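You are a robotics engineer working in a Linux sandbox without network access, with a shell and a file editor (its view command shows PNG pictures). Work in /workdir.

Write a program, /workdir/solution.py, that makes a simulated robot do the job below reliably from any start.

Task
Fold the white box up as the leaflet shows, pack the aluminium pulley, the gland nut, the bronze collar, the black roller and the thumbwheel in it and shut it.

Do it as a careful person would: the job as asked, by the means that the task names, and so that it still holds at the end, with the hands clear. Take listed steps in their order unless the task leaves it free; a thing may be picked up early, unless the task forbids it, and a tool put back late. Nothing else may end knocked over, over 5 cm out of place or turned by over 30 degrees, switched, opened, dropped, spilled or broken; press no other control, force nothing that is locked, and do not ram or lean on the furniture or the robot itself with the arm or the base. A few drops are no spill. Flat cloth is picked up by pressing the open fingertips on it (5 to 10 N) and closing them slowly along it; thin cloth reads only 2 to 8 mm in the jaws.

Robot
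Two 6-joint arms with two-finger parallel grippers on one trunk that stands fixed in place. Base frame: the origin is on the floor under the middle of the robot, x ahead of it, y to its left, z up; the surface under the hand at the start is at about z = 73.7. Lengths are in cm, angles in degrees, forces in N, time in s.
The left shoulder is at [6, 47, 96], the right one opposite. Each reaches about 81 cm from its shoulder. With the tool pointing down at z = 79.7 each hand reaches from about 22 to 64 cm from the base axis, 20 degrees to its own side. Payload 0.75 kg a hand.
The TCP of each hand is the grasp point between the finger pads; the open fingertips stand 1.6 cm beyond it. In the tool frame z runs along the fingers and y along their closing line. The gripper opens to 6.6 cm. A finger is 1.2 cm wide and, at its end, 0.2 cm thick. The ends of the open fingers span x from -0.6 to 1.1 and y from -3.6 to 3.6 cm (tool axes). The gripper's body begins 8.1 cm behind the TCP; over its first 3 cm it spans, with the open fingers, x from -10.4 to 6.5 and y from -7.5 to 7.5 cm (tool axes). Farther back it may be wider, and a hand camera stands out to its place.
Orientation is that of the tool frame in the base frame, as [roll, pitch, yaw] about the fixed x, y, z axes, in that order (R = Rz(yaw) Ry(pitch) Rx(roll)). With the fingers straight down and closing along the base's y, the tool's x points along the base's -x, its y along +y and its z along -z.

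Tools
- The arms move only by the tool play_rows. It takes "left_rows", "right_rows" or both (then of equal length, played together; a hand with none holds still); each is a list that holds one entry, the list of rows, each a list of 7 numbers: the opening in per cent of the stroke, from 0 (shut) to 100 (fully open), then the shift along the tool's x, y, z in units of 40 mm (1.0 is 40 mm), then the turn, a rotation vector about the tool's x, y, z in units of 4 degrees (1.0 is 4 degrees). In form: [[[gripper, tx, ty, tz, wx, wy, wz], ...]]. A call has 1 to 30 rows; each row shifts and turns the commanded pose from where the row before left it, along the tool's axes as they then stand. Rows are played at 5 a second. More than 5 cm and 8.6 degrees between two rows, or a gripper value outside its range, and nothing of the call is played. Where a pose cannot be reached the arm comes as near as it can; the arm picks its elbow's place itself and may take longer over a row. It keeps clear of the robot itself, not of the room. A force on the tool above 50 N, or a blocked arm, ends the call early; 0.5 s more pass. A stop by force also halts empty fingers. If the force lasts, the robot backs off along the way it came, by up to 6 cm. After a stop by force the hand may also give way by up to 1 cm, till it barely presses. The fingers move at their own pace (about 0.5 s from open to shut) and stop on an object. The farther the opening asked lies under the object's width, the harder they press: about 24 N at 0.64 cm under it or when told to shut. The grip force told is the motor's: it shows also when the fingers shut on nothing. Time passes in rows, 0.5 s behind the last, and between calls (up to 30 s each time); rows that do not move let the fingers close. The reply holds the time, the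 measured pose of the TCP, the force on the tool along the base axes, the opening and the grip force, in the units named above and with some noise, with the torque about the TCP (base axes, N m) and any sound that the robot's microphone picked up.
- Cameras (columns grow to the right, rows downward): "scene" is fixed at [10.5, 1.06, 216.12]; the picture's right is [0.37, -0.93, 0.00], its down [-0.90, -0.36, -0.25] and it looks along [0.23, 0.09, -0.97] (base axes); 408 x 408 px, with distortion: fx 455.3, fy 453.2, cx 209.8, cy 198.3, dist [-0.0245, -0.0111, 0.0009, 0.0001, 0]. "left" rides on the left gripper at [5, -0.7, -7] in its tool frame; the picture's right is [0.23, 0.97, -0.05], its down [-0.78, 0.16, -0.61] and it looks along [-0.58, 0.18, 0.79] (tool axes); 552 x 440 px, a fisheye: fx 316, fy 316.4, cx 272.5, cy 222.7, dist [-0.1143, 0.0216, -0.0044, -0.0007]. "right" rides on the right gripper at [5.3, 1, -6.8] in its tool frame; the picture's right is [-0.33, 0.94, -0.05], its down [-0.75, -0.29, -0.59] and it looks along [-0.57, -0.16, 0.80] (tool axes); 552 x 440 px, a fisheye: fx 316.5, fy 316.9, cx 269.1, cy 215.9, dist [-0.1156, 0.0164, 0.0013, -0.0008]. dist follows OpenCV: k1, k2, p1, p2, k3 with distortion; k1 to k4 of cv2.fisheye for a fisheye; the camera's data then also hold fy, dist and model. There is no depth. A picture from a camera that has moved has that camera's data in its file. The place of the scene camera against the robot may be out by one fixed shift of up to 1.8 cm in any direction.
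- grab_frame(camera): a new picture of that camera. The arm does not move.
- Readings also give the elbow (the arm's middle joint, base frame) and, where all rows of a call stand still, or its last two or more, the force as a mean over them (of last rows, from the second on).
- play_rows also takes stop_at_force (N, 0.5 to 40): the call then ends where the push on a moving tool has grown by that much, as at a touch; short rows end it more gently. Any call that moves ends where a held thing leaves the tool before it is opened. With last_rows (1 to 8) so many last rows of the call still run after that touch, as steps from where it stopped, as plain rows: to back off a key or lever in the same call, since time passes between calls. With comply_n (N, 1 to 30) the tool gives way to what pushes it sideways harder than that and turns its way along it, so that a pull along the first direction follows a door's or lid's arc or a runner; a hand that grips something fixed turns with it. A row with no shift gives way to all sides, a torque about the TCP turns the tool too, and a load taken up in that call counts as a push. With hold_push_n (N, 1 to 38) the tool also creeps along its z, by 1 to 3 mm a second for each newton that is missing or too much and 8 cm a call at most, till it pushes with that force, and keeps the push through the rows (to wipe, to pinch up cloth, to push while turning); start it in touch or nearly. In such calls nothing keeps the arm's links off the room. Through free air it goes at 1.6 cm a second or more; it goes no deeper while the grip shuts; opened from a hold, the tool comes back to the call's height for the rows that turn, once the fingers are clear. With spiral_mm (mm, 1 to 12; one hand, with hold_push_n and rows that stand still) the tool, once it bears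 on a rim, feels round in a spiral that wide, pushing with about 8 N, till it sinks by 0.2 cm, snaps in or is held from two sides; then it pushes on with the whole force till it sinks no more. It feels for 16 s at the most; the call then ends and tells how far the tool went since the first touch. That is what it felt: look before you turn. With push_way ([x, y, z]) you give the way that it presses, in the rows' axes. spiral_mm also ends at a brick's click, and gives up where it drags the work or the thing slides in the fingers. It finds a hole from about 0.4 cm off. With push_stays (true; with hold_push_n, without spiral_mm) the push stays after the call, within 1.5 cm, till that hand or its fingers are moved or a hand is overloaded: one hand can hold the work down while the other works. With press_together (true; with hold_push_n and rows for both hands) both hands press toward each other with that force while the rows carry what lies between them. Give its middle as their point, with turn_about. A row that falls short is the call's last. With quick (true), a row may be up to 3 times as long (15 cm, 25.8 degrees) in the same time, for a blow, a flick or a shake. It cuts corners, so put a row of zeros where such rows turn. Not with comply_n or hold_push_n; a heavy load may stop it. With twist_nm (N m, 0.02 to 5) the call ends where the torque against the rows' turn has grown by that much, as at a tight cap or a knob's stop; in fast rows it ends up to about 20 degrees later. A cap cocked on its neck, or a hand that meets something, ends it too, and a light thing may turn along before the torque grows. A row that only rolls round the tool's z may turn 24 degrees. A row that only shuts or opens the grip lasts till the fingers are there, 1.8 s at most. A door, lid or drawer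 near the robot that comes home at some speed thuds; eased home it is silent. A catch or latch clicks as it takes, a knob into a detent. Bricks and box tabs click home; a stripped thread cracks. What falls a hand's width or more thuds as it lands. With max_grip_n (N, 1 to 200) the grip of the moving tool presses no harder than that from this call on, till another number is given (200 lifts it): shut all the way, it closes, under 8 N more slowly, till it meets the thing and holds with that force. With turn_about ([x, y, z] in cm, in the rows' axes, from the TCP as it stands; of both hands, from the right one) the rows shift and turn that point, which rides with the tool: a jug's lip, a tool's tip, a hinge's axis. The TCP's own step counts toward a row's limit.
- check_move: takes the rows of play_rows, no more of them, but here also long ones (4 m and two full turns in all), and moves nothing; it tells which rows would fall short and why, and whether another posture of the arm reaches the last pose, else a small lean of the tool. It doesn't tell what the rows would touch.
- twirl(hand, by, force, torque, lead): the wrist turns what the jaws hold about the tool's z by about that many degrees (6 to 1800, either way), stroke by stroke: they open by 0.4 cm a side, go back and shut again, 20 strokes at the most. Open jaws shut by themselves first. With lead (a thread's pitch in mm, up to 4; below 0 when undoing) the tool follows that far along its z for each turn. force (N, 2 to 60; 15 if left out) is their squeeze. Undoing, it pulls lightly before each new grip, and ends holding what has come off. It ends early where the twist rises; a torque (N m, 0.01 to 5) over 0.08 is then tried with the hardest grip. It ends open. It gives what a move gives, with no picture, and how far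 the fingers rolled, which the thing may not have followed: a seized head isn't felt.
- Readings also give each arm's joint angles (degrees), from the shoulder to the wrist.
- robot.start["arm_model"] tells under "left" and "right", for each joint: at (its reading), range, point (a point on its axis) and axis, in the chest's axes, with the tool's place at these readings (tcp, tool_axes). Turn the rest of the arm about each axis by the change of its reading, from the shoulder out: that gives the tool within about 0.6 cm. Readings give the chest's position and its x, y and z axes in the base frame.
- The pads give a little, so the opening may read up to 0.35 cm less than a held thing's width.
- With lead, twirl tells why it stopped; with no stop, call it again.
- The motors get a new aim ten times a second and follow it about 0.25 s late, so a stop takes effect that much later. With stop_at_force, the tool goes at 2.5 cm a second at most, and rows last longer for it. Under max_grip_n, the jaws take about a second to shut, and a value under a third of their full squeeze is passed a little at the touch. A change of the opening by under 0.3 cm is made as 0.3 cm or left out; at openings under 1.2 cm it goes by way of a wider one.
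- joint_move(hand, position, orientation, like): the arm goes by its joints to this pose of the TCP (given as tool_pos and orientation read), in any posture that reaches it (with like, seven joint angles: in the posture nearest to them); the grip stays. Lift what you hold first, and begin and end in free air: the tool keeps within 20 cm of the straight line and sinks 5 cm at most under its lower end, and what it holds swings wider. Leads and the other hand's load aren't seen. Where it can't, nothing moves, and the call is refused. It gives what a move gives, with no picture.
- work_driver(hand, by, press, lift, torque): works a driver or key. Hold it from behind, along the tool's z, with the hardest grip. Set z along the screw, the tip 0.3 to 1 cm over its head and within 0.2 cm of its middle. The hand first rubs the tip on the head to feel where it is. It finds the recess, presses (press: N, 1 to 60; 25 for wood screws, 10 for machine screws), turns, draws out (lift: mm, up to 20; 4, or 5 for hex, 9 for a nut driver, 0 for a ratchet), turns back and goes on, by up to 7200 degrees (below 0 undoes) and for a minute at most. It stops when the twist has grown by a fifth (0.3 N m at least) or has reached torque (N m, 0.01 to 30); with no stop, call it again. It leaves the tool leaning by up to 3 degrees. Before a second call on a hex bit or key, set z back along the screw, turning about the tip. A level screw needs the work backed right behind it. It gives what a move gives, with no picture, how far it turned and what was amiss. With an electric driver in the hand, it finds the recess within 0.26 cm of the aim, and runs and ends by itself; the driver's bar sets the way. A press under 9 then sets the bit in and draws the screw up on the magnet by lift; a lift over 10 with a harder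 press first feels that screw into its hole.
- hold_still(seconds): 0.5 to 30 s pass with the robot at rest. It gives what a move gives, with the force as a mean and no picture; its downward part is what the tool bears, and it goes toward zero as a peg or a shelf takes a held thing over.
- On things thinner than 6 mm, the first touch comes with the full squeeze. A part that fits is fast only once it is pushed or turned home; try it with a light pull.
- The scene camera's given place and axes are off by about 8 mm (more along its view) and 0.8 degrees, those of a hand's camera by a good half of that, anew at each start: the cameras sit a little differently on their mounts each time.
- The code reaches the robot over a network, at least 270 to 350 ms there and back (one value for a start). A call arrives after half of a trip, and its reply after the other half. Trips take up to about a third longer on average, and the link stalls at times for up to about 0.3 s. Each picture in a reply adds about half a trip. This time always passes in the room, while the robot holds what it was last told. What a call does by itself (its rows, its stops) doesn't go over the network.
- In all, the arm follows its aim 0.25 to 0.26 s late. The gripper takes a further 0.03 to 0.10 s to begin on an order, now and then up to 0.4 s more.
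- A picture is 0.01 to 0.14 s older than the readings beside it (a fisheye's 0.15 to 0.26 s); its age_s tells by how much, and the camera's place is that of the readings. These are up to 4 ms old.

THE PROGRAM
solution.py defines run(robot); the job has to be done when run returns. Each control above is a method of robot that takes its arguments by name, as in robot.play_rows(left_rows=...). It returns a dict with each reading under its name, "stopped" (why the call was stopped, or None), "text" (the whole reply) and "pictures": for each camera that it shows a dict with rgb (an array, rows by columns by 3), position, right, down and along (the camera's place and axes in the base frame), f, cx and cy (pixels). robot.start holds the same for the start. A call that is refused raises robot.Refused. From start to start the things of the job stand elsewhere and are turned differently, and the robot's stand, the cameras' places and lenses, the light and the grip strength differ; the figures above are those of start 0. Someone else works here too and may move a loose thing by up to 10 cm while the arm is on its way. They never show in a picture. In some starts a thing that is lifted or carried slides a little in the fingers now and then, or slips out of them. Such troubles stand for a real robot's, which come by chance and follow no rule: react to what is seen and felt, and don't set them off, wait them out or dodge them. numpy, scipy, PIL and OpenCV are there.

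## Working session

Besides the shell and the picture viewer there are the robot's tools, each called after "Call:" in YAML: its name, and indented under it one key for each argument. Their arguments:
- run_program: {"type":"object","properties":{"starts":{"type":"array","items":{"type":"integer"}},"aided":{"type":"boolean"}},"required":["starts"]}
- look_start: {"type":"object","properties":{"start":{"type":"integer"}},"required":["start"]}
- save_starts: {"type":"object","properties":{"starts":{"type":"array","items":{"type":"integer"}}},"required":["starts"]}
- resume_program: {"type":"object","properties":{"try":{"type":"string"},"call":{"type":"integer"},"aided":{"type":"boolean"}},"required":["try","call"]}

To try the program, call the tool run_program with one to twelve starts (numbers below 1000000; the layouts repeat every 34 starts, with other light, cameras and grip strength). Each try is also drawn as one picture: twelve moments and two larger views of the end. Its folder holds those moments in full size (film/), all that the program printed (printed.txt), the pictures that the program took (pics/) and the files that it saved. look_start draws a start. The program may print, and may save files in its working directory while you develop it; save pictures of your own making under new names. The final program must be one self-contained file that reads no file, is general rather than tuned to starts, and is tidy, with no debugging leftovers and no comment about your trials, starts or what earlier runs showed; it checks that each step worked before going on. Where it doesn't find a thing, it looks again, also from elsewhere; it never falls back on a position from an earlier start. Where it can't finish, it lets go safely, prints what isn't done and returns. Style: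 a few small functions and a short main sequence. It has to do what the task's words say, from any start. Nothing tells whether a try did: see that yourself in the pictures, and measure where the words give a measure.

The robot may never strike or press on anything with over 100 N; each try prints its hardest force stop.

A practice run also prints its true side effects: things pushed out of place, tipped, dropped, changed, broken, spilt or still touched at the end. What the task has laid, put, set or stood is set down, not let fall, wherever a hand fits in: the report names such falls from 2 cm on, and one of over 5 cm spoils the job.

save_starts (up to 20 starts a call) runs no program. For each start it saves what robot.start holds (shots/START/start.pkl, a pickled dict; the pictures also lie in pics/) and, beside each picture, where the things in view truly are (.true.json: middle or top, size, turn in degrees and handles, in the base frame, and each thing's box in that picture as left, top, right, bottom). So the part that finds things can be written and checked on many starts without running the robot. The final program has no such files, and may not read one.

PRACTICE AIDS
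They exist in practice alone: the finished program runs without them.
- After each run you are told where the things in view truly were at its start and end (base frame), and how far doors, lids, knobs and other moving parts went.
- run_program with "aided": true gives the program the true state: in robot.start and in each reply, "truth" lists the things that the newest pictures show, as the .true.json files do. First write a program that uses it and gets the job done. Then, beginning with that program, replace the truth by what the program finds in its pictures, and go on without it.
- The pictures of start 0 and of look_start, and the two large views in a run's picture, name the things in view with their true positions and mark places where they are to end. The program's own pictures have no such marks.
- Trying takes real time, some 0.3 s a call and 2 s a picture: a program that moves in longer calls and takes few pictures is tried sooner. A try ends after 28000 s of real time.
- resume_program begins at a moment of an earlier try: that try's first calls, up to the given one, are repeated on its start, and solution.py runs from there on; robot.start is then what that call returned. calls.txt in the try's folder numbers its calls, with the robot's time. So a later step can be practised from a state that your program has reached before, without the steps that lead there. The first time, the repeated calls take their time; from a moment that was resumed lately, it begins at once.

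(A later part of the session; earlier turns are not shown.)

```bash
cd /workdir && cat src/5fold.py
```

```text
# ---- Folding ----

CREASE_MOMENT = 1.5
WALL_TOP = np.array([0, -8.15, 5.1])
# Pairs of points on the flat blank's rim, one toward its front and one toward its lid.
OPPOSITE_EDGES = [((0, -18.85), (0, 32.8)), ((-3, -18.85), (12.2, 26.95)), ((13.4, -13.7), (13.4, 13.55)),
                  ((-13.4, -13.7), (-13.4, 13.55)), ((3, -18.85), (13.4, 13.55))]


def at_rest(angle):
    """Where a crease comes to rest after it was folded this far."""
    return max(0.0, 0.59 * (angle - 11.5))


def against_holder(job, hand, path):
    """One hand follows a path while the other pushes back; the box goes where the holding hand goes."""
    holder = job.hands.arm[OTHER[hand]]
    before = holder.pose()[0]
    pushes = [to['push'] * [0.8, 0.8, 0] for to in path]
    job.hands.play({hand: path, holder.hand: [dict(push=holder.push * Z - p / max(1, np.linalg.norm(p) / 13)) for p in pushes]})
    job.box.middle[:2] += (holder.pose()[0] - before)[:2]


class Arc:
    """The way of one fingertip round a crease that lies on the table."""

    def __init__(self, box, hand, name, along, reach, lean, tilt=0, depth=1.1, slant=0):
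        self.box, self.hand, self.reach, self.lean, self.tilt, self.depth = box, hand, reach, lean, tilt, depth
        _, crease, self.out, outline = PANELS[name]
        self.side = toward_box(box, hand) if self.out[0] else X
        self.hinge = np.array([*crease, 0]) + along * np.abs(self.side)
        self.moment, self.slant = CREASE_MOMENT * np.ptp(np.array(outline) @ self.side[:2]), slant * self.side

    def radial(self, angle):
        return self.out * cosd(angle) + Z * sind(angle)

    def at(self, angle, beyond=0.0, up=0.0, push=0 * Z):
        z = -cosd(self.tilt) * self.radial(90 - self.lean) + sind(self.tilt) * self.side
        point = self.hinge + (self.reach + beyond) * self.radial(angle) + up * Z
        return waypoint(self.box, point, z, -self.side, finger=self.out, push=push)

    def behind(self, angle, force=0.0):
        """The fingertip on the panel's outer face, pushing it round."""
        under = np.interp(angle, [0, 50], [0.3 + 0.2 * self.depth, self.depth])
        return self.at(angle, -under, push=force * self.radial(angle + 90))

    def on_edge(self, angle, force, lift, beyond=0.0):
        """The fingertip pressed square against the panel's cut edge."""
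        return self.at(angle, beyond, -0.12, lift * self.radial(angle + 90) - force * (self.radial(angle) + self.slant))

    def onto_edge(self, force):
        """Down to the table just off the flat panel, and in against its edge."""
        return [self.at(0, 0.5, 9), self.at(0, 0.5, 0.3), self.on_edge(0, 0, -5, 0.5), self.on_edge(0, 3, -2.5, 0.2),
                self.on_edge(0, force, -2.5)]

    def outline(self, angle, force=0):
        return [self.at(0, 0.5, 10), self.on_edge(0, force, 0, 1.3)] + [self.behind(a) for a in np.linspace(0, angle, 4)[1:]]


def grips(box):
    """Ways to take hold of the box: by an upright side or, while it is flat, by two opposite edges between both hands."""
    def pinch(hand, side, tilt):
        way = toward_box(box, hand)
        return {hand: [waypoint(box, [*PANELS[side][1], z] - 4 * way, leaning(way, tilt), -way, grip)
                       for z, grip in [(12, 100)] + [(3, 100)] * 3 + [(3, 0)] * 3]}

    def squeeze(front, back, tilt):
        slant = (back[0] - front[0]) / (back[1] - front[1])
        ends = [Arc(box, hand, wall, x, abs(y - PANELS[wall][1][1]), 12, tilt, slant=slant * np.sign(y))
                for hand, wall, (x, y) in ((box.front_hand, 'front wall', front), (box.lid_hand, 'back wall', back))]
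        return {arc.hand: arc.onto_edge(7) + [arc.at(0, 0, 0.4, -6 * (arc.out + arc.slant))] for arc in ends}
    hands = [box.front_hand] if box.fold['lid'] > 5 else [box.front_hand, box.lid_hand]
    sides = [side for side in ('near side', 'far side') if box.fold[side] > 70]
    return ([pinch(hand, side, tilt) for tilt in (15, 33, 45) for hand in hands for side in sides]
            or [squeeze(*edges, tilt) for edges in OPPOSITE_EDGES for tilt in (0, 20)])


def slide_box(job, place):
    """Slide the box to a place, or as far toward it as any grip has room."""
    def rooms(way):
        return np.minimum.accumulate([np.min([job.room(*work) for work in paths.items()], initial=2) for paths in way])
    boxes = [job.box.moved(p) for p in np.linspace(job.box.place(), place, 6)]
    way = max(zip(*map(grips, boxes)), key=lambda way: (np.sum(rooms(way) > 0), rooms(way)[-1]))
    log('   grip room', rooms(way), list(way[0]))  # dev
    way = way[:max(2, np.sum(rooms(way) > 0))]
    for hand, path in way[0].items():
        job.hands.go(hand, path[0])
    job.hands.play(way[0])
    job.hands.play({hand: [paths[hand][-1] for paths in way] for hand in way[0]}, step=1)
    job.box = boxes[len(way) - 1]
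    job.hands.play({hand: path[::-1] for hand, path in way[-1].items()})


def lift_edge(job, arc, force, top):
    """Press a pad against a flat panel's edge and carry the edge up until the crease has taken a set."""
    arm, lift = job.hands.arm[arc.hand], 0.8 * arc.moment / arc.reach
    against_holder(job, arc.hand, arc.onto_edge(0)[:3])
    arc.hinge[2] += np.clip(arm.pose()[0][2] - arm.goal[0][2], -0.5, 0.1)
    against_holder(job, arc.hand, arc.onto_edge(0.55 * force)[3:])
    against_holder(job, arc.hand, [arc.on_edge(0, force, -2.5)])
    against_holder(job, arc.hand, [arc.on_edge(a, force, lift * min(a / 10, 1)) for a in np.linspace(0, top, 10)]
                   + [arc.at(top, 0.2), arc.at(top, 1.3), arc.at(top / 2, 1.3)])


def push_round(job, hand, pose, angles, force):
    """Follow pose(angle, force) through the angles, adding force wherever the fingertip lags."""
    arm, most = job.hands.arm[hand], 2 * force + 12
    for i, (a, b) in enumerate(zip(angles + angles[-1:] * 4, angles[1:] + angles[-1:] * 4)):
        against_holder(job, hand, [pose(t, force) for t in np.linspace(a, b, int((b - a) / 8) + 2)[1:]])
        way = pose(b, 1)['push']
        lag = (pose(b, 0)['tip'] - arm.pose()[0]) @ way
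        if i >= len(angles) - 2 and lag < 0.3:
            break
        force = np.clip(force + 0.9 * lag / arm.give(way), 0, most)
    return force


def fold_over(job, arc, angle):
    """Get under a raised edge, fold the panel over by an angle and keep it there a moment."""
    low, rest = 15 / arc.reach, at_rest(angle)
    job.hands.play({arc.hand: [arc.at(low, 1.3), arc.behind(low)]})
    angles = [*np.linspace(low, 0.85 * angle, 5), angle]
    force = push_round(job, arc.hand, arc.behind, angles, arc.moment / (arc.reach - arc.depth))
    back = rest - 60 / arc.reach
    path = [arc.behind(a, force * max(0, a - rest) / (angle - rest)) for a in [angle] * 10 + [*np.linspace(angle, back, 9)]]
    against_holder(job, arc.hand, path + [arc.at(back, 1.5), arc.at(back, 1.5, 4)])
    return force


def side_arc(box, name):
    return Arc(box, box.front_hand, name, along=-3, reach=5.12, lean=12, tilt=32 if name == 'far side' else 16)


def side_path(box, name):
    return side_arc(box, name).outline(162, 18)


def raise_side(job, name, attempt):
    arc = side_arc(job.box, name)
    if job.box.fold[name] < 35:
        lift_edge(job, arc, 18 + 2.5 * attempt, 42)
    if fold_over(job, arc, 162) < 6:
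        raise Stuck(f'the {name} has not come up')


def on_panel(box, name, point, z, x, grip, fold):
    """A waypoint, given in the flat blank's axes, that rides on a panel."""
    p, z, x = box.at(box.folded(name, np.array(point) + np.array([0 * X, z, x]), **fold))
    return dict(tip=p, R=frame(z - p, x - p), grip=grip, push=0 * Z)


def roll_path(at, first, top, rest, pause):
    """Shut the fingers on a panel, roll it round its crease, keep it there a while and let it go at rest."""
    path = [at(first, 0) | dict(pause=0.6)] + [at(a, 0) for a in np.linspace(first, top, 12)[1:]]
    path += [at(top, 0) | dict(pause=pause)] + [at(a, 0) for a in np.linspace(top, rest, 6)[1:]]
    return path + [at(rest, 50) | dict(pause=0.4), at(rest, 50, 6.5)]


def ear_path(box, name):
    side, (x, _), out, _ = PANELS[name]
    s, now = np.sign(x), box.fold[name]

    def at(angle, grip, up=0.0):
        return on_panel(box, name, (13.5 + up) * s * X + 11.6 * out, -s * X, s * out, grip, {name: angle, side: 88.5})
    first = max(now, 0)
    bent = first + 0.6 * (now - first)
    take = [to | dict(R=at(first, 0)['R']) for to in (at(bent, 100, 7), at(bent, 100), at((bent + first) / 2, 60))]
    return take + roll_path(at, first, 163, 86, 0)


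def front_arcs(box):
    return Arc(box, box.front_hand, 'wall top', 0, 5.6, 20), Arc(box, box.front_hand, 'front wall', 0, 10.4, 35, depth=2.8)


def roll_pose(box, angle, force):
    """The inner finger on the inner wall, at an angle from the upright round the place where the wall's top will be."""
    radius = np.interp(angle, [-115, -90, -65, -35, 0, 105, 132, 152], [6.6, 3.9, 2.3, 1.5, 1.3, 1.3, 2.85, 4.85])
    way = np.interp(angle, [-115, -65, 0, 56, 73, 132, 152], [35, 75, 105, 153, 188, 202, 220])
    z = leaning(Y, np.interp(angle, [90, 150], [35, 0]))
    push = -force * leaning(-Y, way)
    push[1] = min(push[1], 4.5 + 0.15 * push[2])
    return waypoint(box, WALL_TOP - radius * leaning(-Y, angle), z, -X, 55, finger=Y, push=push)


def latch_pose(box, z, grip, force=0.0, down=0.0):
    """The fingers astride the double wall."""
    return waypoint(box, [0, -7.8, z], -Z, -X, grip, push=-force * Y - down * Z)


def front_path(box, _):
    top, wall = front_arcs(box)
    return top.outline(50) + wall.outline(90) + [roll_pose(box, a, 0) for a in (-115, 0, 105, 152)] + seating_path(box)[:1]


def roll_wall_top(job):
    """Work the fingertip round the wall's narrow top, with more force where it makes little headway. Tells if it got round."""
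    box, hand = job.box, job.box.front_hand
    push_round(job, hand, functools.partial(roll_pose, box), [-115, 0], 5)
    force, angle = 8, -90
    for _ in range(18):
        tip, R = job.hands.arm[hand].pose()
        _, y, z = box.local(tip + 1.8 * R[:, 1] * np.sign(R[:, 1] @ box.axes() @ Y)) - WALL_TOP
        before, angle = angle, np.degrees(np.arctan2(y, z))
        too_straight = angle < np.interp(force, [12, 15, 34], [-90, 12, 35])
        if too_straight or angle > (90 if force < 20 else 105):
            break
        force = min(force + 3.5 * (angle - before < 10), 34)
        against_holder(job, hand, [roll_pose(box, angle + 8, force)])
    return angle > 86


def bend_wall_top(job):
    """With a longer lever, put a first bend into a front wall that has come up all in one piece."""
    def pose(angle, force):
        return waypoint(box, WALL_TOP - 4 * leaning(-Y, angle), leaning(Y, 35), -X, 100, Y, -force * leaning(-Y, angle + 90))
    box, hand = job.box, job.box.front_hand
    against_holder(job, hand, [roll_pose(box, -70, 0), pose(-40, 0), pose(-10, 0)])
    push_round(job, hand, pose, [-10, 20, 50, 85], 5)
    against_holder(job, hand, [pose(angle, 0) for angle in range(70, -91, -20)] + [roll_pose(box, -115, 0)])


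def stand_front_wall(job, attempt):
    """Raise the front wall till the inner wall hangs over the ears, with the inner finger on it."""
    box, hand = job.box, job.box.front_hand
    top, wall = front_arcs(box)
    if sum(box.fold[name] for name in FRONT) > 120:
        outer = Arc(box, hand, 'front wall', 0, 5.1, 35, depth=1.6)
        job.hands.play({hand: [outer.at(15, 5, 9), outer.at(15, 5), outer.behind(35)]})
        force = push_round(job, hand, outer.behind, [35, 65, 86], 2)
        job.hands.play({hand: [waypoint(box, [0, -8.4, 3.5], leaning(Y, 35), -X, g, -Y, force * Y) for g in (85, 70, 55, 55)]})
        return
    if box.fold['front wall'] < 25:
        lift_edge(job, top, 20 + attempt, 50)
        fold_over(job, wall, 90)
    first, away = roll_pose(box, -115, 0), box.axes() @ -Y
    job.hands.play({hand: [dict(first, tip=first['tip'] + 4.5 * away + up * Z) for up in (9, 0)] + [first]})
    if not roll_wall_top(job):
        bend_wall_top(job)
        if not roll_wall_top(job):
            raise Stuck('the inner wall does not go over the ears')


def latch_inner_wall(job):
    """Squeeze and push the inner wall's foot along the floor; then, with the grip eased, draw its tabs down into their slots."""
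    box, hand = job.box, job.box.front_hand
    arm = job.hands.arm[hand]
    for force in [8, 16, 22] + [25] * 18:
        against_holder(job, hand, [latch_pose(box, 1.4, 0, force, -0.2 * force)] * 5)
        if arm.width < 0.4:
            raise Stuck('the front wall has not come up')
        if arm.width < 1:
            break
    against_holder(job, hand, [latch_pose(box, 1.4, 0, 14)] + [latch_pose(box, 1.4, 19, 14, 3)] * 4)
    for z, force, down in ((1.1, 14, 9), (0.8, 13, 10), (0.5, 10, 9)):
        against_holder(job, hand, [latch_pose(box, z, 19, force, down)] * 3)
    against_holder(job, hand, [latch_pose(box, 0.5, 19), *[latch_pose(box, 0.6, 100)] * 4, latch_pose(box, 9, 100)])


def seating_path(box):
    """The shut fingertips press on the inner edge of the wall's top, which drives the tabs fully home."""
    return [waypoint(box, [0, -7.6, z], -Z, 0.7 * Y - X, 0, push=-force * Z)
            for z, force in ((9, 0), (6, 0), (5.3, 0), *[(5.3, 26)] * 3, (5.3, 0), (9, 0))]


def close_front(job, _, attempt):
    hands, hand = job.hands, job.box.front_hand
    if not hands.clicks or job.box.fold['front wall'] < 78:
        hands.clicks = 0
        stand_front_wall(job, attempt)
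        push_round(job, hand, functools.partial(roll_pose, job.box), [115, 132, 141, 146, 150], 11)
        latch_inner_wall(job)
    hands.follow(hand, seating_path(job.box))
    if not hands.clicks:
        raise Stuck('the tabs of the inner wall have not clicked home')


def flap_pose(box, wall, lid, flap, grip=0, back=0.0, inside=0.0):
    return on_panel(box, 'flap', [0, 30.4 + back, inside], -Y, -X, grip, {'back wall': wall, 'lid': lid, 'flap': flap})


def lid_arc(box):
    """The lid is lifted by the slanting end of a wing, since its flap would buckle."""
    return Arc(box, box.lid_hand, 'lid', 12.2, 13.86, 25, slant=0.34)


def back_wall_path(box):
    """Get under the flap's raised edge, lift the lid, take it by the flap and pull the back wall up with it."""
    arc = Arc(box, box.lid_hand, 'lid', 0, 19.54, 25)
    path = [arc.at(0, 1.3, 16), arc.at(1.5, 1.3)]
    path += [arc.at(a, np.interp(a, [1.5, 8, 25, 55], [-0.5, -1.4, -1.5, -2.4])) for a in (1.5, 8, 16, 25, 35, 45, 55, 65)]
    path += [flap_pose(box, 0, 65, 8, g, inside=0.031 * g) for g in (100, 80, 60, 40, 20)]
    path += [flap_pose(box, 0, 65, 8) | dict(pause=0.6)]
    up = [flap_pose(box, b, np.interp(b, [0, 70], [65, 16]), 0) for b in np.linspace(10, 86, 8)]
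    path += [to | dict(push=-7 * to['R'][:, 2]) for to in up]
    path += [path[-1] | dict(pause=4)] + [flap_pose(box, b, 18, 0) for b in (70, 54)]
    return path + [flap_pose(box, 54, 18, 0, 70) | dict(pause=0.6), flap_pose(box, 54, 18, 0, 70, 6)]


def lid_path(box, _):
    return lid_arc(box).outline(60) + back_wall_path(box)


def raise_lid(job, _, attempt):
    arc = lid_arc(job.box)
    if job.box.folded('flap', 32.8 * Y)[2] < 6:
        lift_edge(job, arc, 13 + 2 * attempt, 60)
    job.hands.follow(arc.hand, [arc.at(0, 7, 16)] + back_wall_path(job.box))


def wing_path(box, name):
    out, now = PANELS[name][2], max(box.fold[name], 0)

    def at(angle, grip, up=0.0):
        return on_panel(box, name, 13 * out + (25.3 + up) * Y, -Y * cosd(27) - out * sind(27), -out, grip, {name: angle})
    wide = 100 if now < 45 else 60
    return [at(now, wide, 6), at(now, wide)] + roll_path(at, now, 158, 88, 5)


def flap_path(box, name):
    """The lid is dipped toward the end of the roll, to give the wrist room."""
    wall, lid, now, rest = box.fold['back wall'], box.fold['lid'], max(box.fold[name], 0), 73

    def at(angle, grip, back=0.0):
        return flap_pose(box, np.interp(angle, [rest, 130], [wall, 10]), np.interp(angle, [rest, 130], [lid, 8]), angle, grip, back)
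    return [at(now, 100, 7), at(now, 100)] + roll_path(at, now, 130, rest, 6)


def wrench_pose(box, lid, force=0.0):
    """The lower finger on the back wall, the upper one on the lid, which is folded by an angle."""
    low = np.array([0, 8.3, 4.0])
    way, out = -Y * sind(lid) + Z * cosd(lid), Y * cosd(lid) + Z * sind(lid)
    start = np.array([0, 8.15, 5.11]) + 0.15 * out - low
    across = unit(start + way * (np.sqrt(6.6 ** 2 - (start @ out) ** 2) - start @ way))
    return waypoint(box, low + 3.3 * across, np.cross(X, across), -X, push=-force * out)


def front_pose(box, y, z, force=0.0):
    """The leading corners of both fingertips at a place before the box."""
    return waypoint(box, [0, y - 0.49, z - 0.85], leaning(Y, 60), -Y, push=force * Y)


def tuck_pose(box, lid, flap, force=0.0):
    _, y, z = box.folded('flap', np.array([0, 30.8, -0.15]), **{'back wall': 90, 'lid': lid, 'flap': flap})
    return front_pose(box, y, z, force)


def stop_path(box, _):
    return [front_pose(box, -12, 12), front_pose(box, -11, 4.3), front_pose(box, -8.3, 4.3)]


def sweep_path(box, _):
    """In under the lid from behind, which stands it and the back wall up, and on round the lid's crease."""
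    path = [waypoint(box, [0, y, z], -Y * cosd(a) - Z * sind(a), -X, g) for y, z, a, g in
            ((33, 18, 25, 0), (33, 7.5, 12, 0), (20, 8, 12, 0), (14, 8.5, 16, 0), (11, 8, 20, 40), (9.5, 7, 22, 100))]
    return path + [wrench_pose(box, 35, 3), wrench_pose(box, 90)]


def shut_lid(job, name, _):
    hands, box = job.hands, job.box
    back, front = box.lid_hand, box.front_hand
    hands.follow(back, sweep_path(box, name)[:-1])
    force = push_round(job, back, functools.partial(wrench_pose, box), [35, 50, 64], 4)
    hands.play({front: [front_pose(box, -12, 4.3), front_pose(box, -12, 9), tuck_pose(box, 64, 50)]})
    for lid, flap, push in ((64, 75, 0), (64, 95, 3), (64, 112, 6), (71, 106, 5), (78, 99, 4), (78, 99, 4)):
        hands.play({back: [wrench_pose(box, lid, force)], front: [tuck_pose(box, lid, flap, push)]}, step=0.5)
    hands.play({back: [wrench_pose(box, 83, force + 2)]})
    hands.play({front: [front_pose(box, -11, 7)]})
    home = wrench_pose(box, 90, 10)
    hands.play({back: [wrench_pose(box, 90, force), home, dict(tip=home['tip'] + box.axes() @ (0.8 * Y))]}, wait=20)
    hands.let_go(back)


# A step of the leaflet. The hand at the lid's end (or else the front's) goes to the start of path(box, name) and does
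# work(job, name, attempt), or just follows the path, while the other one has followed hold(box, hand). The folds then
# come to rest as in result.
Step = namedtuple('Step', 'name at_lid hold path work result')


def pressing(x, y):
    return functools.partial(hold_path, spot=(x, y))


FRONT = ('front wall', 'wall top', 'inner wall')
FOLDS = [
    *[Step(f'{end} side', False, pressing(x, -2.5), side_path, raise_side,
           {f'{end} side': 90, f'{end} front ear': -40, f'{end} back ear': -40}) for end, x in (('far', -5), ('near', 5))],
    *[Step(ear, 'back' in ear, pressing(0, -16 if 'back' in ear else 16), ear_path, None, {ear: 85})
      for ear in ('near front ear', 'near back ear', 'far back ear', 'far front ear')],
    Step('front wall', False, pressing(0, 5), front_path, close_front, dict.fromkeys(FRONT, 90)),
    Step('back wall', True, pressing(0, -2.5), lid_path, raise_lid, {'back wall': 35, 'lid': 22}),
    *[Step(wing, True, pressing(0, -2.5), wing_path, None, {wing: 90}) for wing in ('far wing', 'near wing')],
    Step('flap', True, pressing(0, -2.5), flap_path, None, {'flap': 75}),
]
SHUT = Step('lid', True, stop_path, sweep_path, shut_lid, {'back wall': 89, 'lid': 92})


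def worker(step, box):
    return box.lid_hand if step.at_lid else box.front_hand


def step_paths(step, box):
    hand = worker(step, box)
    return {hand: step.path(box, step.name), OTHER[hand]: step.hold(box, OTHER[hand])[1:]}
```

```bash
cd /workdir && cat src/1arm.py src/2box.py
```

```text
"""Fold the white mailer box up, pack the five parts in it and shut it.

The hands' cameras find the flat blank, the leaflet and the parts, and the blank's outline calibrates both arms. For each fold
one hand holds the card down while the other works; the box is first slid, and parts are set aside, till both hands have room.
Lengths are in cm, forces in N, and angles in degrees except for joint angles and yaws, which are in radians.
"""
import contextlib
import copy
import functools
from collections import namedtuple

import cv2
import numpy as np
from scipy.optimize import least_squares
from scipy.spatial import ConvexHull
from scipy.spatial.distance import cdist
from scipy.spatial.transform import Rotation as Rot

# ---- The arms ----

X, Y, Z = np.eye(3)
SIDE = {'left': 1.0, 'right': -1.0}
OTHER = {'left': 'right', 'right': 'left'}
SHOULDER = {hand: np.array([6, 47 * s, 96]) for hand, s in SIDE.items()}
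UPPER_ARM, FOREARM, WRIST_TO_TCP = np.array([5.955, 0.0, 30.0]), 30.0, 19.97
TIP = np.array([0.27, 0.0, 1.58])
TOOL_AXES = np.array([[0, 0, 1.0], [0, 1, 0], [-1, 0, 0]])
JOINT_RANGE = np.radians([[-170, 170], [-100, 67], [20, 174], [-170, 170], [8, 122], [-171, 171]])
STIFFNESS = np.array([80.0, 350, 280, 65, 120, 20])
FRICTION = np.radians([0.25, 0.2, 0.45, 0.08, 0.15, 0.3])
LOAD_FRICTION = np.radians([0, 0.072, 0, 0, 0, 0])
# A joint that is asked for more than this counts as blocked.
MOST_TORQUE = STIFFNESS * np.radians(6.6)
# Balls (middle in tool axes from the fingertips, radius) that cover the open gripper and its cameras.
HAND = np.array([(x, s * y, z, r) for x, y, z, r in [(0, 3.4, -0.5, 0.5), (-0.1, 3.8, -2, 0.9), (-0.3, 4.2, -4, 1.3),
                                                     (-0.5, 5.2, -8, 2.2), (0, 5.4, -11.2, 2.2)] for s in (1, -1)]
                + [(4.8, 0, -9.2, 1.8), (-8, 0, -11.8, 3), (-4, 0, -13.5, 3), (0, 0, -15, 4), (0, 0, -21.5, 4.5)])


def unit(v):
    return np.asarray(v, float) / np.linalg.norm(v)


def sind(a):
    return np.sin(np.radians(a))


def cosd(a):
    return np.cos(np.radians(a))


def turn(axis, angle):
    """Rotation matrix about a unit axis by an angle in radians."""
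    k = np.array([[0, -axis[2], axis[1]], [axis[2], 0, -axis[0]], [-axis[1], axis[0], 0]])
    return np.eye(3) + np.sin(angle) * k + (1 - np.cos(angle)) * k @ k


def rotvec(R):
    return Rot.from_matrix(R).as_rotvec()


def rotmat(v):
    return Rot.from_rotvec(v).as_matrix()


def frame(z, x):
    """Tool orientation with the fingers along z and the camera's side toward x."""
    z = unit(z)
    x = unit(x - z * np.dot(x, z))
    return np.column_stack([x, np.cross(z, x), z])


def chain(hand, q):
    """Joint axes, points on them, fingertip position and tool orientation."""
    s = -SIDE[hand]
    waist = turn(Z, s * q[0])
    shoulder = SHOULDER[hand]
    elbow = shoulder + waist @ turn(Y, q[1]) @ UPPER_ARM
    fore = waist @ turn(Y, q[1] + q[2] - np.pi / 2) @ turn(X, s * q[3])
    wrist = elbow + fore[:, 0] * FOREARM
    R = fore @ turn(Y, q[4]) @ turn(X, s * q[5]) @ TOOL_AXES
    axes = np.array([s * Z, waist[:, 1], waist[:, 1], s * fore[:, 0], fore[:, 1], s * R[:, 2]])
    return axes, np.array([shoulder, shoulder, elbow, wrist, wrist, wrist]), wrist + R @ (WRIST_TO_TCP * Z + TIP), R


def wrist_from_shoulder(hand, tip, R):
    return tip - R @ (WRIST_TO_TCP * Z + TIP) - SHOULDER[hand]


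def solve_joints(hand, tip, R):
    """Joint angles that put the fingertips at a pose, or point the stretched arm at it."""
    s, w = -SIDE[hand], wrist_from_shoulder(hand, tip, R)
    upper, bend = np.linalg.norm(UPPER_ARM), np.arctan2(UPPER_ARM[0], UPPER_ARM[2])
    d = np.clip(np.linalg.norm(w), 1, upper + FOREARM - 0.01)
    lift = np.arccos((upper ** 2 + d ** 2 - FOREARM ** 2) / (2 * upper * d))
    elbow = np.pi - np.arccos((upper ** 2 + FOREARM ** 2 - d ** 2) / (2 * upper * FOREARM))
    arm = [s * np.arctan2(w[1], w[0]), np.arccos(unit(w)[2]) - lift - bend, elbow + bend]
    M = (turn(Z, s * arm[0]) @ turn(Y, arm[1] + arm[2] - np.pi / 2)).T @ R @ TOOL_AXES.T
    return np.array(arm + [s * np.arctan2(M[1, 0], -M[2, 0]), np.arccos(np.clip(M[0, 0], -1, 1)),
                           s * np.arctan2(M[0, 1], M[0, 2])])


def gravity_torque(hand, q):
    axes, points, tip, R = chain(hand, q)
    shoulder, elbow, wrist = points[1:4]
    torque = np.zeros(6)
    for joints, mass, place in ((2, 0.79, 0.31 * shoulder + 0.69 * elbow), (3, 0.73, 0.38 * elbow + 0.62 * wrist),
                                (6, 0.72, tip + R @ [-1.9, 0, -12.0])):
        torque[:joints] += np.sum(axes * np.cross(place - points, -0.0981 * mass * Z), axis=1)[:joints]
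    return torque


def balls(path):
    return np.concatenate([to['tip'] + HAND[:, :3] @ to['R'].T for to in path]), np.tile(HAND[:, 3], len(path))


def gap(these, those):
    """The least distance between two sets of balls."""
    return (cdist(these[0], those[0]) - np.reshape(these[1], (-1, 1)) - those[1]).min()


class Arm:
    """One arm: its readings, its commanded pose and its calibration."""

    def __init__(self, hand, reading):
        self.hand = hand
        self.adjust(np.zeros(11))
        self.lean, self.push, self.grip = np.zeros(6), np.zeros(3), 100.0
        self.read(reading)
        self.command = chain(hand, self.q)[2:]
        self.aim = self.q.copy()
        self.goal = self.pose()

    def adjust(self, errors):
        """Set the joints' offsets and the base's tilt and shift, each in units of its usual size."""
        self.offset = errors[:6] * np.radians([0.6, 0.5, 0.5, 2.5, 2, 2.5])
        self.tilt = rotmat(np.radians([*errors[6:8], 0]) * 0.25)
        self.shift = errors[8:] * 0.3 + SHOULDER[self.hand] - self.tilt @ SHOULDER[self.hand]

    def read(self, reading):
        h = self.hand
        q = np.radians(np.delete(reading[h + '_joint angles'], 2))
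        seen = Rot.from_euler('xyz', reading[h + '_orientation'], degrees=True).as_matrix()
        axes, points, tip, R = chain(h, q)
        A = np.vstack([np.cross(axes, tip - points).T * 0.06, axes.T, np.eye(6)])
        b = np.r_[(reading[h + '_tool_pos'] + seen @ TIP - tip) * 0.06, rotvec(seen @ R.T), np.zeros(6)]
        self.q = q + np.linalg.lstsq(A, b, rcond=None)[0]
        self.width, self.force = reading[h + '_width'], np.array(reading[h + '_ft_force'])

    def pose(self, q=None):
        tip, R = chain(self.hand, (self.q if q is None else q) + self.offset)[2:]
        return self.tilt @ tip + self.shift, self.tilt @ R

    def ideal(self, tip, R, **_):
        return self.hand, (tip - self.shift) @ self.tilt, self.tilt.T @ R

    def joints_for(self, tip, R):
        q = solve_joints(*self.ideal(tip, R)) - self.offset
        if np.any(q < JOINT_RANGE[:, 0]) or np.any(q > JOINT_RANGE[:, 1]):
            raise Stuck(f'the {self.hand} hand cannot reach {np.round(tip, 1)}')
        return q

    def slack(self, path):
        """How much reach, joint travel and waist torque is left along a path, in cm (4 degrees or 0.2 N m count as one)."""
        q = np.unwrap([solve_joints(*self.ideal(**to)) - self.offset for to in path], axis=0)
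        q -= 2 * np.pi * np.round(q.mean(axis=0) / (2 * np.pi))
        reach = max(np.linalg.norm(wrist_from_shoulder(*self.ideal(**to))) for to in path)
        travel = np.minimum(q.min(axis=0) - JOINT_RANGE[:, 0], JOINT_RANGE[:, 1] - q.max(axis=0))
        twist = max(abs(np.cross(to['tip'] - SHOULDER[self.hand], to.get('push', Z))[2]) for to in path) / 100
        return np.r_[59.3 - reach, np.degrees(travel) / 4, (MOST_TORQUE[0] - twist) / 0.2]

    def give(self, way):
        """How far the tips yield along a direction, in cm for each newton."""
        axes, points, tip, _ = chain(self.hand, self.q)
        return np.sum((np.cross(axes, tip - points) @ way) ** 2 / STIFFNESS) / 100

    def rows_to(self, tip, R, grip, push):
        """Rows that bring the true fingertips to a pose, allowing for sag, friction and a wanted push."""
        q = self.joints_for(tip, R)
        self.lean = np.clip(self.lean + (q - self.aim) / np.radians(0.06), -1, 1)
        self.aim, self.goal, self.grip, self.push = q, (tip, R), grip, push
        axes, points = chain(self.hand, q)[:2]
        weight, torque = gravity_torque(self.hand, q), np.cross(axes, tip - points) @ push / 100
        q = q + (torque / max(1, *np.abs(torque) / MOST_TORQUE) - weight) / STIFFNESS
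        q = q + self.lean * (FRICTION + LOAD_FRICTION * np.abs(weight))
        (p0, R0), (p1, R1) = self.command, chain(self.hand, q)[2:]
        self.command = p1, R1
        shift, spin = p1 - R1 @ TIP - p0 + R0 @ TIP, rotvec(R0.T @ R1)
        n = int(max(np.linalg.norm(shift) / 4.8, np.linalg.norm(spin) / np.radians(8.4))) + 1
        return [[float(v) for v in (grip, *(shift @ R0 @ rotmat(spin * i / n) / n / 4), *(np.degrees(spin) / n / 4))]
                for i in range(n)]


class Stuck(Exception):
    """A step cannot be carried out."""


class Unseen(Stuck):
    """A thing shows in none of the pictures."""


class Hands:
    """Both arms. free_air(points) tells how far some points are from everything but the hands."""

    def __init__(self, robot, free_air):
        self.robot, self.free_air = robot, free_air
        self.arm = {h: Arm(h, robot.start) for h in SIDE}
        self.reply, self.clicks = robot.start, 0

    def take(self, reply):
        self.reply = reply
        self.clicks += str(reply.get('heard')).count('click')
        for arm in self.arm.values():
            arm.read(reply)
        dev_reply(self, reply)  # dev
        if reply['stopped']:
            raise Stuck(reply['stopped'])

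    def crowding(self, hand, start, end):
        """How close a swing between two sets of joint angles comes to anything, and how far it sinks, summed along it."""
        arm, (tip, R) = self.arm[hand], self.arm[OTHER[hand]].goal
        path = [dict(zip(('tip', 'R'), arm.pose(q))) for q in np.linspace(start, end, int(10 * np.abs(end - start).max()) + 2)]
        (points, radii), other = balls(path), balls([dict(tip=tip, R=R)])
        gaps = np.minimum(self.free_air(points), (cdist(points, other[0]) - other[1]).min(axis=1)) - radii
        heights = np.array([to['tip'][2] for to in path])
        gaps = np.minimum(gaps.reshape(len(path), -1).min(axis=1), heights - min(heights[[0, -1]]) + 6)
        return np.maximum(2.5 - gaps, 0).sum()

    def swing(self, hand, aim):
        arm = self.arm[hand]
        q = aim - gravity_torque(hand, aim) / STIFFNESS
        tip, R = chain(hand, q)[2:]
        for _ in range(4):
            with contextlib.suppress(self.robot.Refused):
                reply = self.robot.joint_move(hand=hand, position=(tip - R @ TIP).tolist(),
                                              orientation=Rot.from_matrix(R).as_euler('xyz', degrees=True).tolist(),
                                              like=np.insert(np.degrees(q), 2, 0).tolist())
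                arm.lean = np.sign(aim - arm.aim)
                arm.command, arm.aim, arm.goal, arm.push = (tip, R), aim, arm.pose(aim), 0 * Z
                return self.take(reply)
        raise Stuck(f'the {hand} arm finds no way to {np.round(tip, 1)}')

    def go(self, hand, to):
        """Swing by the joints through free air to a waypoint, with the shoulder raised on the way where that is needed."""
        start, end = self.arm[hand].q, self.arm[hand].joints_for(to['tip'], to['R'])
        ways = [[end]] + [[start + t * (end - start) - [0, lift, 0, 0, 0, 0] for t in stops] + [end]
                          for lift in (0.2, 0.45) for stops in ([0.5], [0], [1], [0, 1])]

        def cost(way):
            return sum(3 + self.crowding(hand, a, b) for a, b in zip([start] + way, way))
        dev_way(hand, to, ways, cost)  # dev
        for aim in ways[0] if cost(ways[0]) < 6 else min(ways, key=cost):
            self.swing(hand, aim)

    def park(self, hand):
        rest = np.array([28, 44 * SIDE[hand], 104.0])
        if not np.allclose(self.arm[hand].goal[0], rest):
            self.go(hand, dict(tip=rest, R=frame(-Z, -X)))

    def play(self, paths, step=2.5, wait=0):
        """Run each hand through its waypoints (dicts of tip, R, grip, push), both hands in step."""
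        rows = {h: [] for h in paths}
        for points in zip(*paths.values()):
            legs, n = {}, 1
            for h, to in zip(paths, points):
                arm = self.arm[h]
                p, R = arm.goal
                shift, spin = to.get('tip', p) - p, rotvec(R.T @ to.get('R', R))
                legs[h] = p, shift, R, spin, to.get('grip', arm.grip), arm.push, to.get('push', arm.push) - arm.push
                n = max(n, np.linalg.norm(shift) / step, np.linalg.norm(spin) / np.radians(7), np.linalg.norm(legs[h][-1]) / 4)
            for t in np.linspace(0, 1, int(np.ceil(n)) + 1)[1:]:
                for h, (p, shift, R, spin, grip, push, more) in legs.items():
                    rows[h] += self.arm[h].rows_to(p + t * shift, R @ rotmat(t * spin), grip, push + t * more)
                for h in rows:
                    rows[h] += [[rows[h][-1][0]] + [0.0] * 6] * (max(map(len, rows.values())) - len(rows[h]))
        for h in rows:
            rows[h] += [[rows[h][-1][0]] + [0.0] * 6] * wait
        for i in range(0, max(map(len, rows.values())), 30):
            self.take(self.robot.play_rows(**{h + '_rows': [rows[h][i:i + 30]] for h in rows}))

    def move(self, hand, step=2.5, wait=0, **to):
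        self.play({hand: [to]}, step, wait)

    def follow(self, hand, path, step=1.5):
        """Play a path. A waypoint may name a pause in seconds; shut fingers have to hold something then."""
        ends = sorted({i + 1 for i, to in enumerate(path) if 'pause' in to} | {len(path)})
        for start, end in zip([0] + ends, ends):
            last = path[end - 1]
            self.play({hand: path[start:end]}, step, wait=round(5 * last.get('pause', 0)))
            if 'pause' in last and last['grip'] == 0 and self.arm[hand].width < 0.1:
                raise Stuck(f'the {hand} hand holds nothing')

    def run_path(self, hand, path, step=2.5):
        self.go(hand, path[0])
        self.follow(hand, path, step)

    def open(self, hand):
        """Open the fingers and let the arm come to rest."""
        self.arm[hand].grip = 100
        self.take(self.robot.play_rows(**{hand + '_rows': [[[100] + [0] * 6] * 3]}))

    def let_go(self, *which):
        tips = {hand: self.arm[hand].pose()[0] for hand in which}
        self.play({hand: [dict(push=0 * Z, tip=tip), dict(tip=tip + 10 * Z)] for hand, tip in tips.items()})

    def retreat(self):
        """Open both hands where they are, draw them back and park them."""
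        for hand, arm in sorted(self.arm.items(), key=lambda item: -item[1].push[2]):
            tip, R = arm.pose()
            if tip[2] < 100:
                with contextlib.suppress(Stuck):
                    if arm.width < 3:
                        self.open(hand)
                for way in (4 * Z + 2 * unit(SHOULDER[hand] - tip) - 5 * R[:, 2], 8 * Z, 8 * Z + 4 * unit(tip - SHOULDER[hand])):
                    with contextlib.suppress(Stuck):
                        self.go(hand, dict(tip=tip + way, R=R))
                        break
            with contextlib.suppress(Stuck):
                self.park(hand)


# ---- The box ----

def mirrored(half):
    return half + [(-x, y) for x, y in half[::-1]]


def rim(corners, step=3):
    """Points round a polygon, at most a step apart."""
    return np.concatenate([np.linspace(a, b, int(np.linalg.norm(b - a) / step) + 1, endpoint=False)
                           for a, b in zip(np.array(corners), np.roll(corners, -1, axis=0))])


# The blank in cm from the middle of its floor, x away from the robot and y toward the lid.
# Each panel: its parent, a point on its crease, the way from the crease outward, its outline.
PANELS = {
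    'floor': (None, None, None, mirrored([(10.15, -8.15), (10.15, 8.15)])),
    'front wall': ('floor', (0, -8.15), -Y, mirrored([(10.3, -13.25), (10.3, -8.15)])),
    'wall top': ('front wall', (0, -13.25), -Y, mirrored([(10.0, -13.93), (10.0, -13.25)])),
    'inner wall': ('wall top', (0, -13.93), -Y, mirrored(
        [(4.0, -18.85), (4.1, -19.1), (7.3, -19.1), (7.4, -18.85), (9.7, -18.85), (9.95, -13.93)])),
    'back wall': ('floor', (0, 8.15), Y, mirrored([(10.15, 8.15), (10.15, 13.26)])),
    'lid': ('back wall', (0, 13.26), Y, mirrored([(9.8, 13.26), (9.8, 28.58)])),
    'flap': ('lid', (0, 28.58), Y, mirrored([(9.2, 28.58), (8.2, 32.8)])),
}
for name, s in (('near', -1), ('far', 1)):
    PANELS[name + ' side'] = ('floor', (10.15 * s, 0), s * X, [
        (s * x, y) for x, y in [(10.15, -7.83), (15.27, -7.83), (15.27, 7.83), (10.15, 7.83)]])
    PANELS[name + ' front ear'] = (name + ' side', (12.7 * s, -7.83), -Y, [
        (s * x, y) for x, y in [(10.4, -13.7), (14.1, -13.7), (15.1, -11.9), (15.1, -7.83), (10.4, -7.83)]])
    PANELS[name + ' back ear'] = (name + ' side', (12.7 * s, 7.83), Y, [
        (s * x, y) for x, y in [(10.4, 7.83), (15.1, 7.83), (15.1, 11.8), (14.1, 13.55), (10.4, 13.55)]])
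    PANELS[name + ' wing'] = ('lid', (9.7 * s, 22.3), s * X, [
        (s * x, y) for x, y in [(9.7, 13.7), (11.5, 14.6), (13, 16.25), (14.1, 18.55), (14.1, 26.3), (9.7, 27.8)]])
OUTLINE = mirrored([
    (4.0, -18.85), (4.1, -19.1), (7.3, -19.1), (7.4, -18.85), (9.7, -18.85), (9.95, -13.7), (14.1, -13.7), (15.1, -11.9),
    (15.1, -7.83), (15.27, -7.83), (15.27, 7.83), (15.1, 7.83), (15.1, 11.8), (14.1, 13.55), (9.7, 13.55), (11.5, 14.6),
    (13, 16.25), (14.1, 18.55), (14.1, 26.3), (9.7, 27.8), (9.7, 28.58), (9.2, 28.58), (8.2, 32.8)])
HALF_CARD = 0.15
RIMS = {name: rim([(x, y, 0) for x, y in panel[3]]) for name, panel in PANELS.items()}
CUTS = {name: points[cdist(points[:, :2], rim(OUTLINE, 0.1)).min(axis=1) < 0.1]
        for name in PANELS for points in [rim(RIMS[name], 0.7)]}


class Box:
    """Where the blank lies and how far each of its creases is folded, in degrees."""

    def __init__(self, middle, yaw):
        self.middle, self.yaw = np.array(middle, float), yaw
        self.way = 1.0 if np.cos(yaw) > 0 else -1.0
        self.lid_hand, self.front_hand = list(SIDE)[::int(self.way)]
        self.fold = {name: 0.0 for name in PANELS}

    def axes(self):
        return turn(Z, self.yaw) * [self.way, 1, 1]

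    def at(self, point):
        return self.middle + np.asarray(point) @ self.axes().T

    def local(self, point):
        return (point - self.middle) @ self.axes()

    def holds(self, point):
        return np.all(np.abs(self.local(point)[:2]) < [9.5, 7.2])

    def folded(self, name, flat, **fold):
        """Points of a panel, given as they lie in the flat blank, in the floor's axes."""
        parent, crease, out, _ = PANELS[name]
        if parent is None:
            return np.asarray(flat, float)
        crease, angle = np.array([*crease, 0]), np.radians(fold.get(name, self.fold[name]))
        return self.folded(parent, crease + (flat - crease) @ turn((out[1], -out[0], 0), angle).T, **fold)

    def faces(self):
        """For each panel: points round its rim, and its normal."""
        for name, rim in RIMS.items():
            points = self.at(self.folded(name, np.r_[rim, [rim[0] + Z]]))
            yield points[:-1], points[-1] - points[0]

    def points(self):
        return np.concatenate([points for points, _ in self.faces()])

    def cuts(self):
        """Points along the card's cut edges."""
        return self.at(np.concatenate([self.folded(name, points) for name, points in CUTS.items()]))

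    def place(self):
        return np.array([*self.middle[:2], self.yaw])

    def moved(self, place, fold=()):
        """The same box at another place (x, y, yaw), with some folds changed."""
        box = copy.copy(self)
        box.middle, box.yaw, box.fold = np.array([*place[:2], self.middle[2]]), place[2], self.fold | dict(fold)
        return box
```

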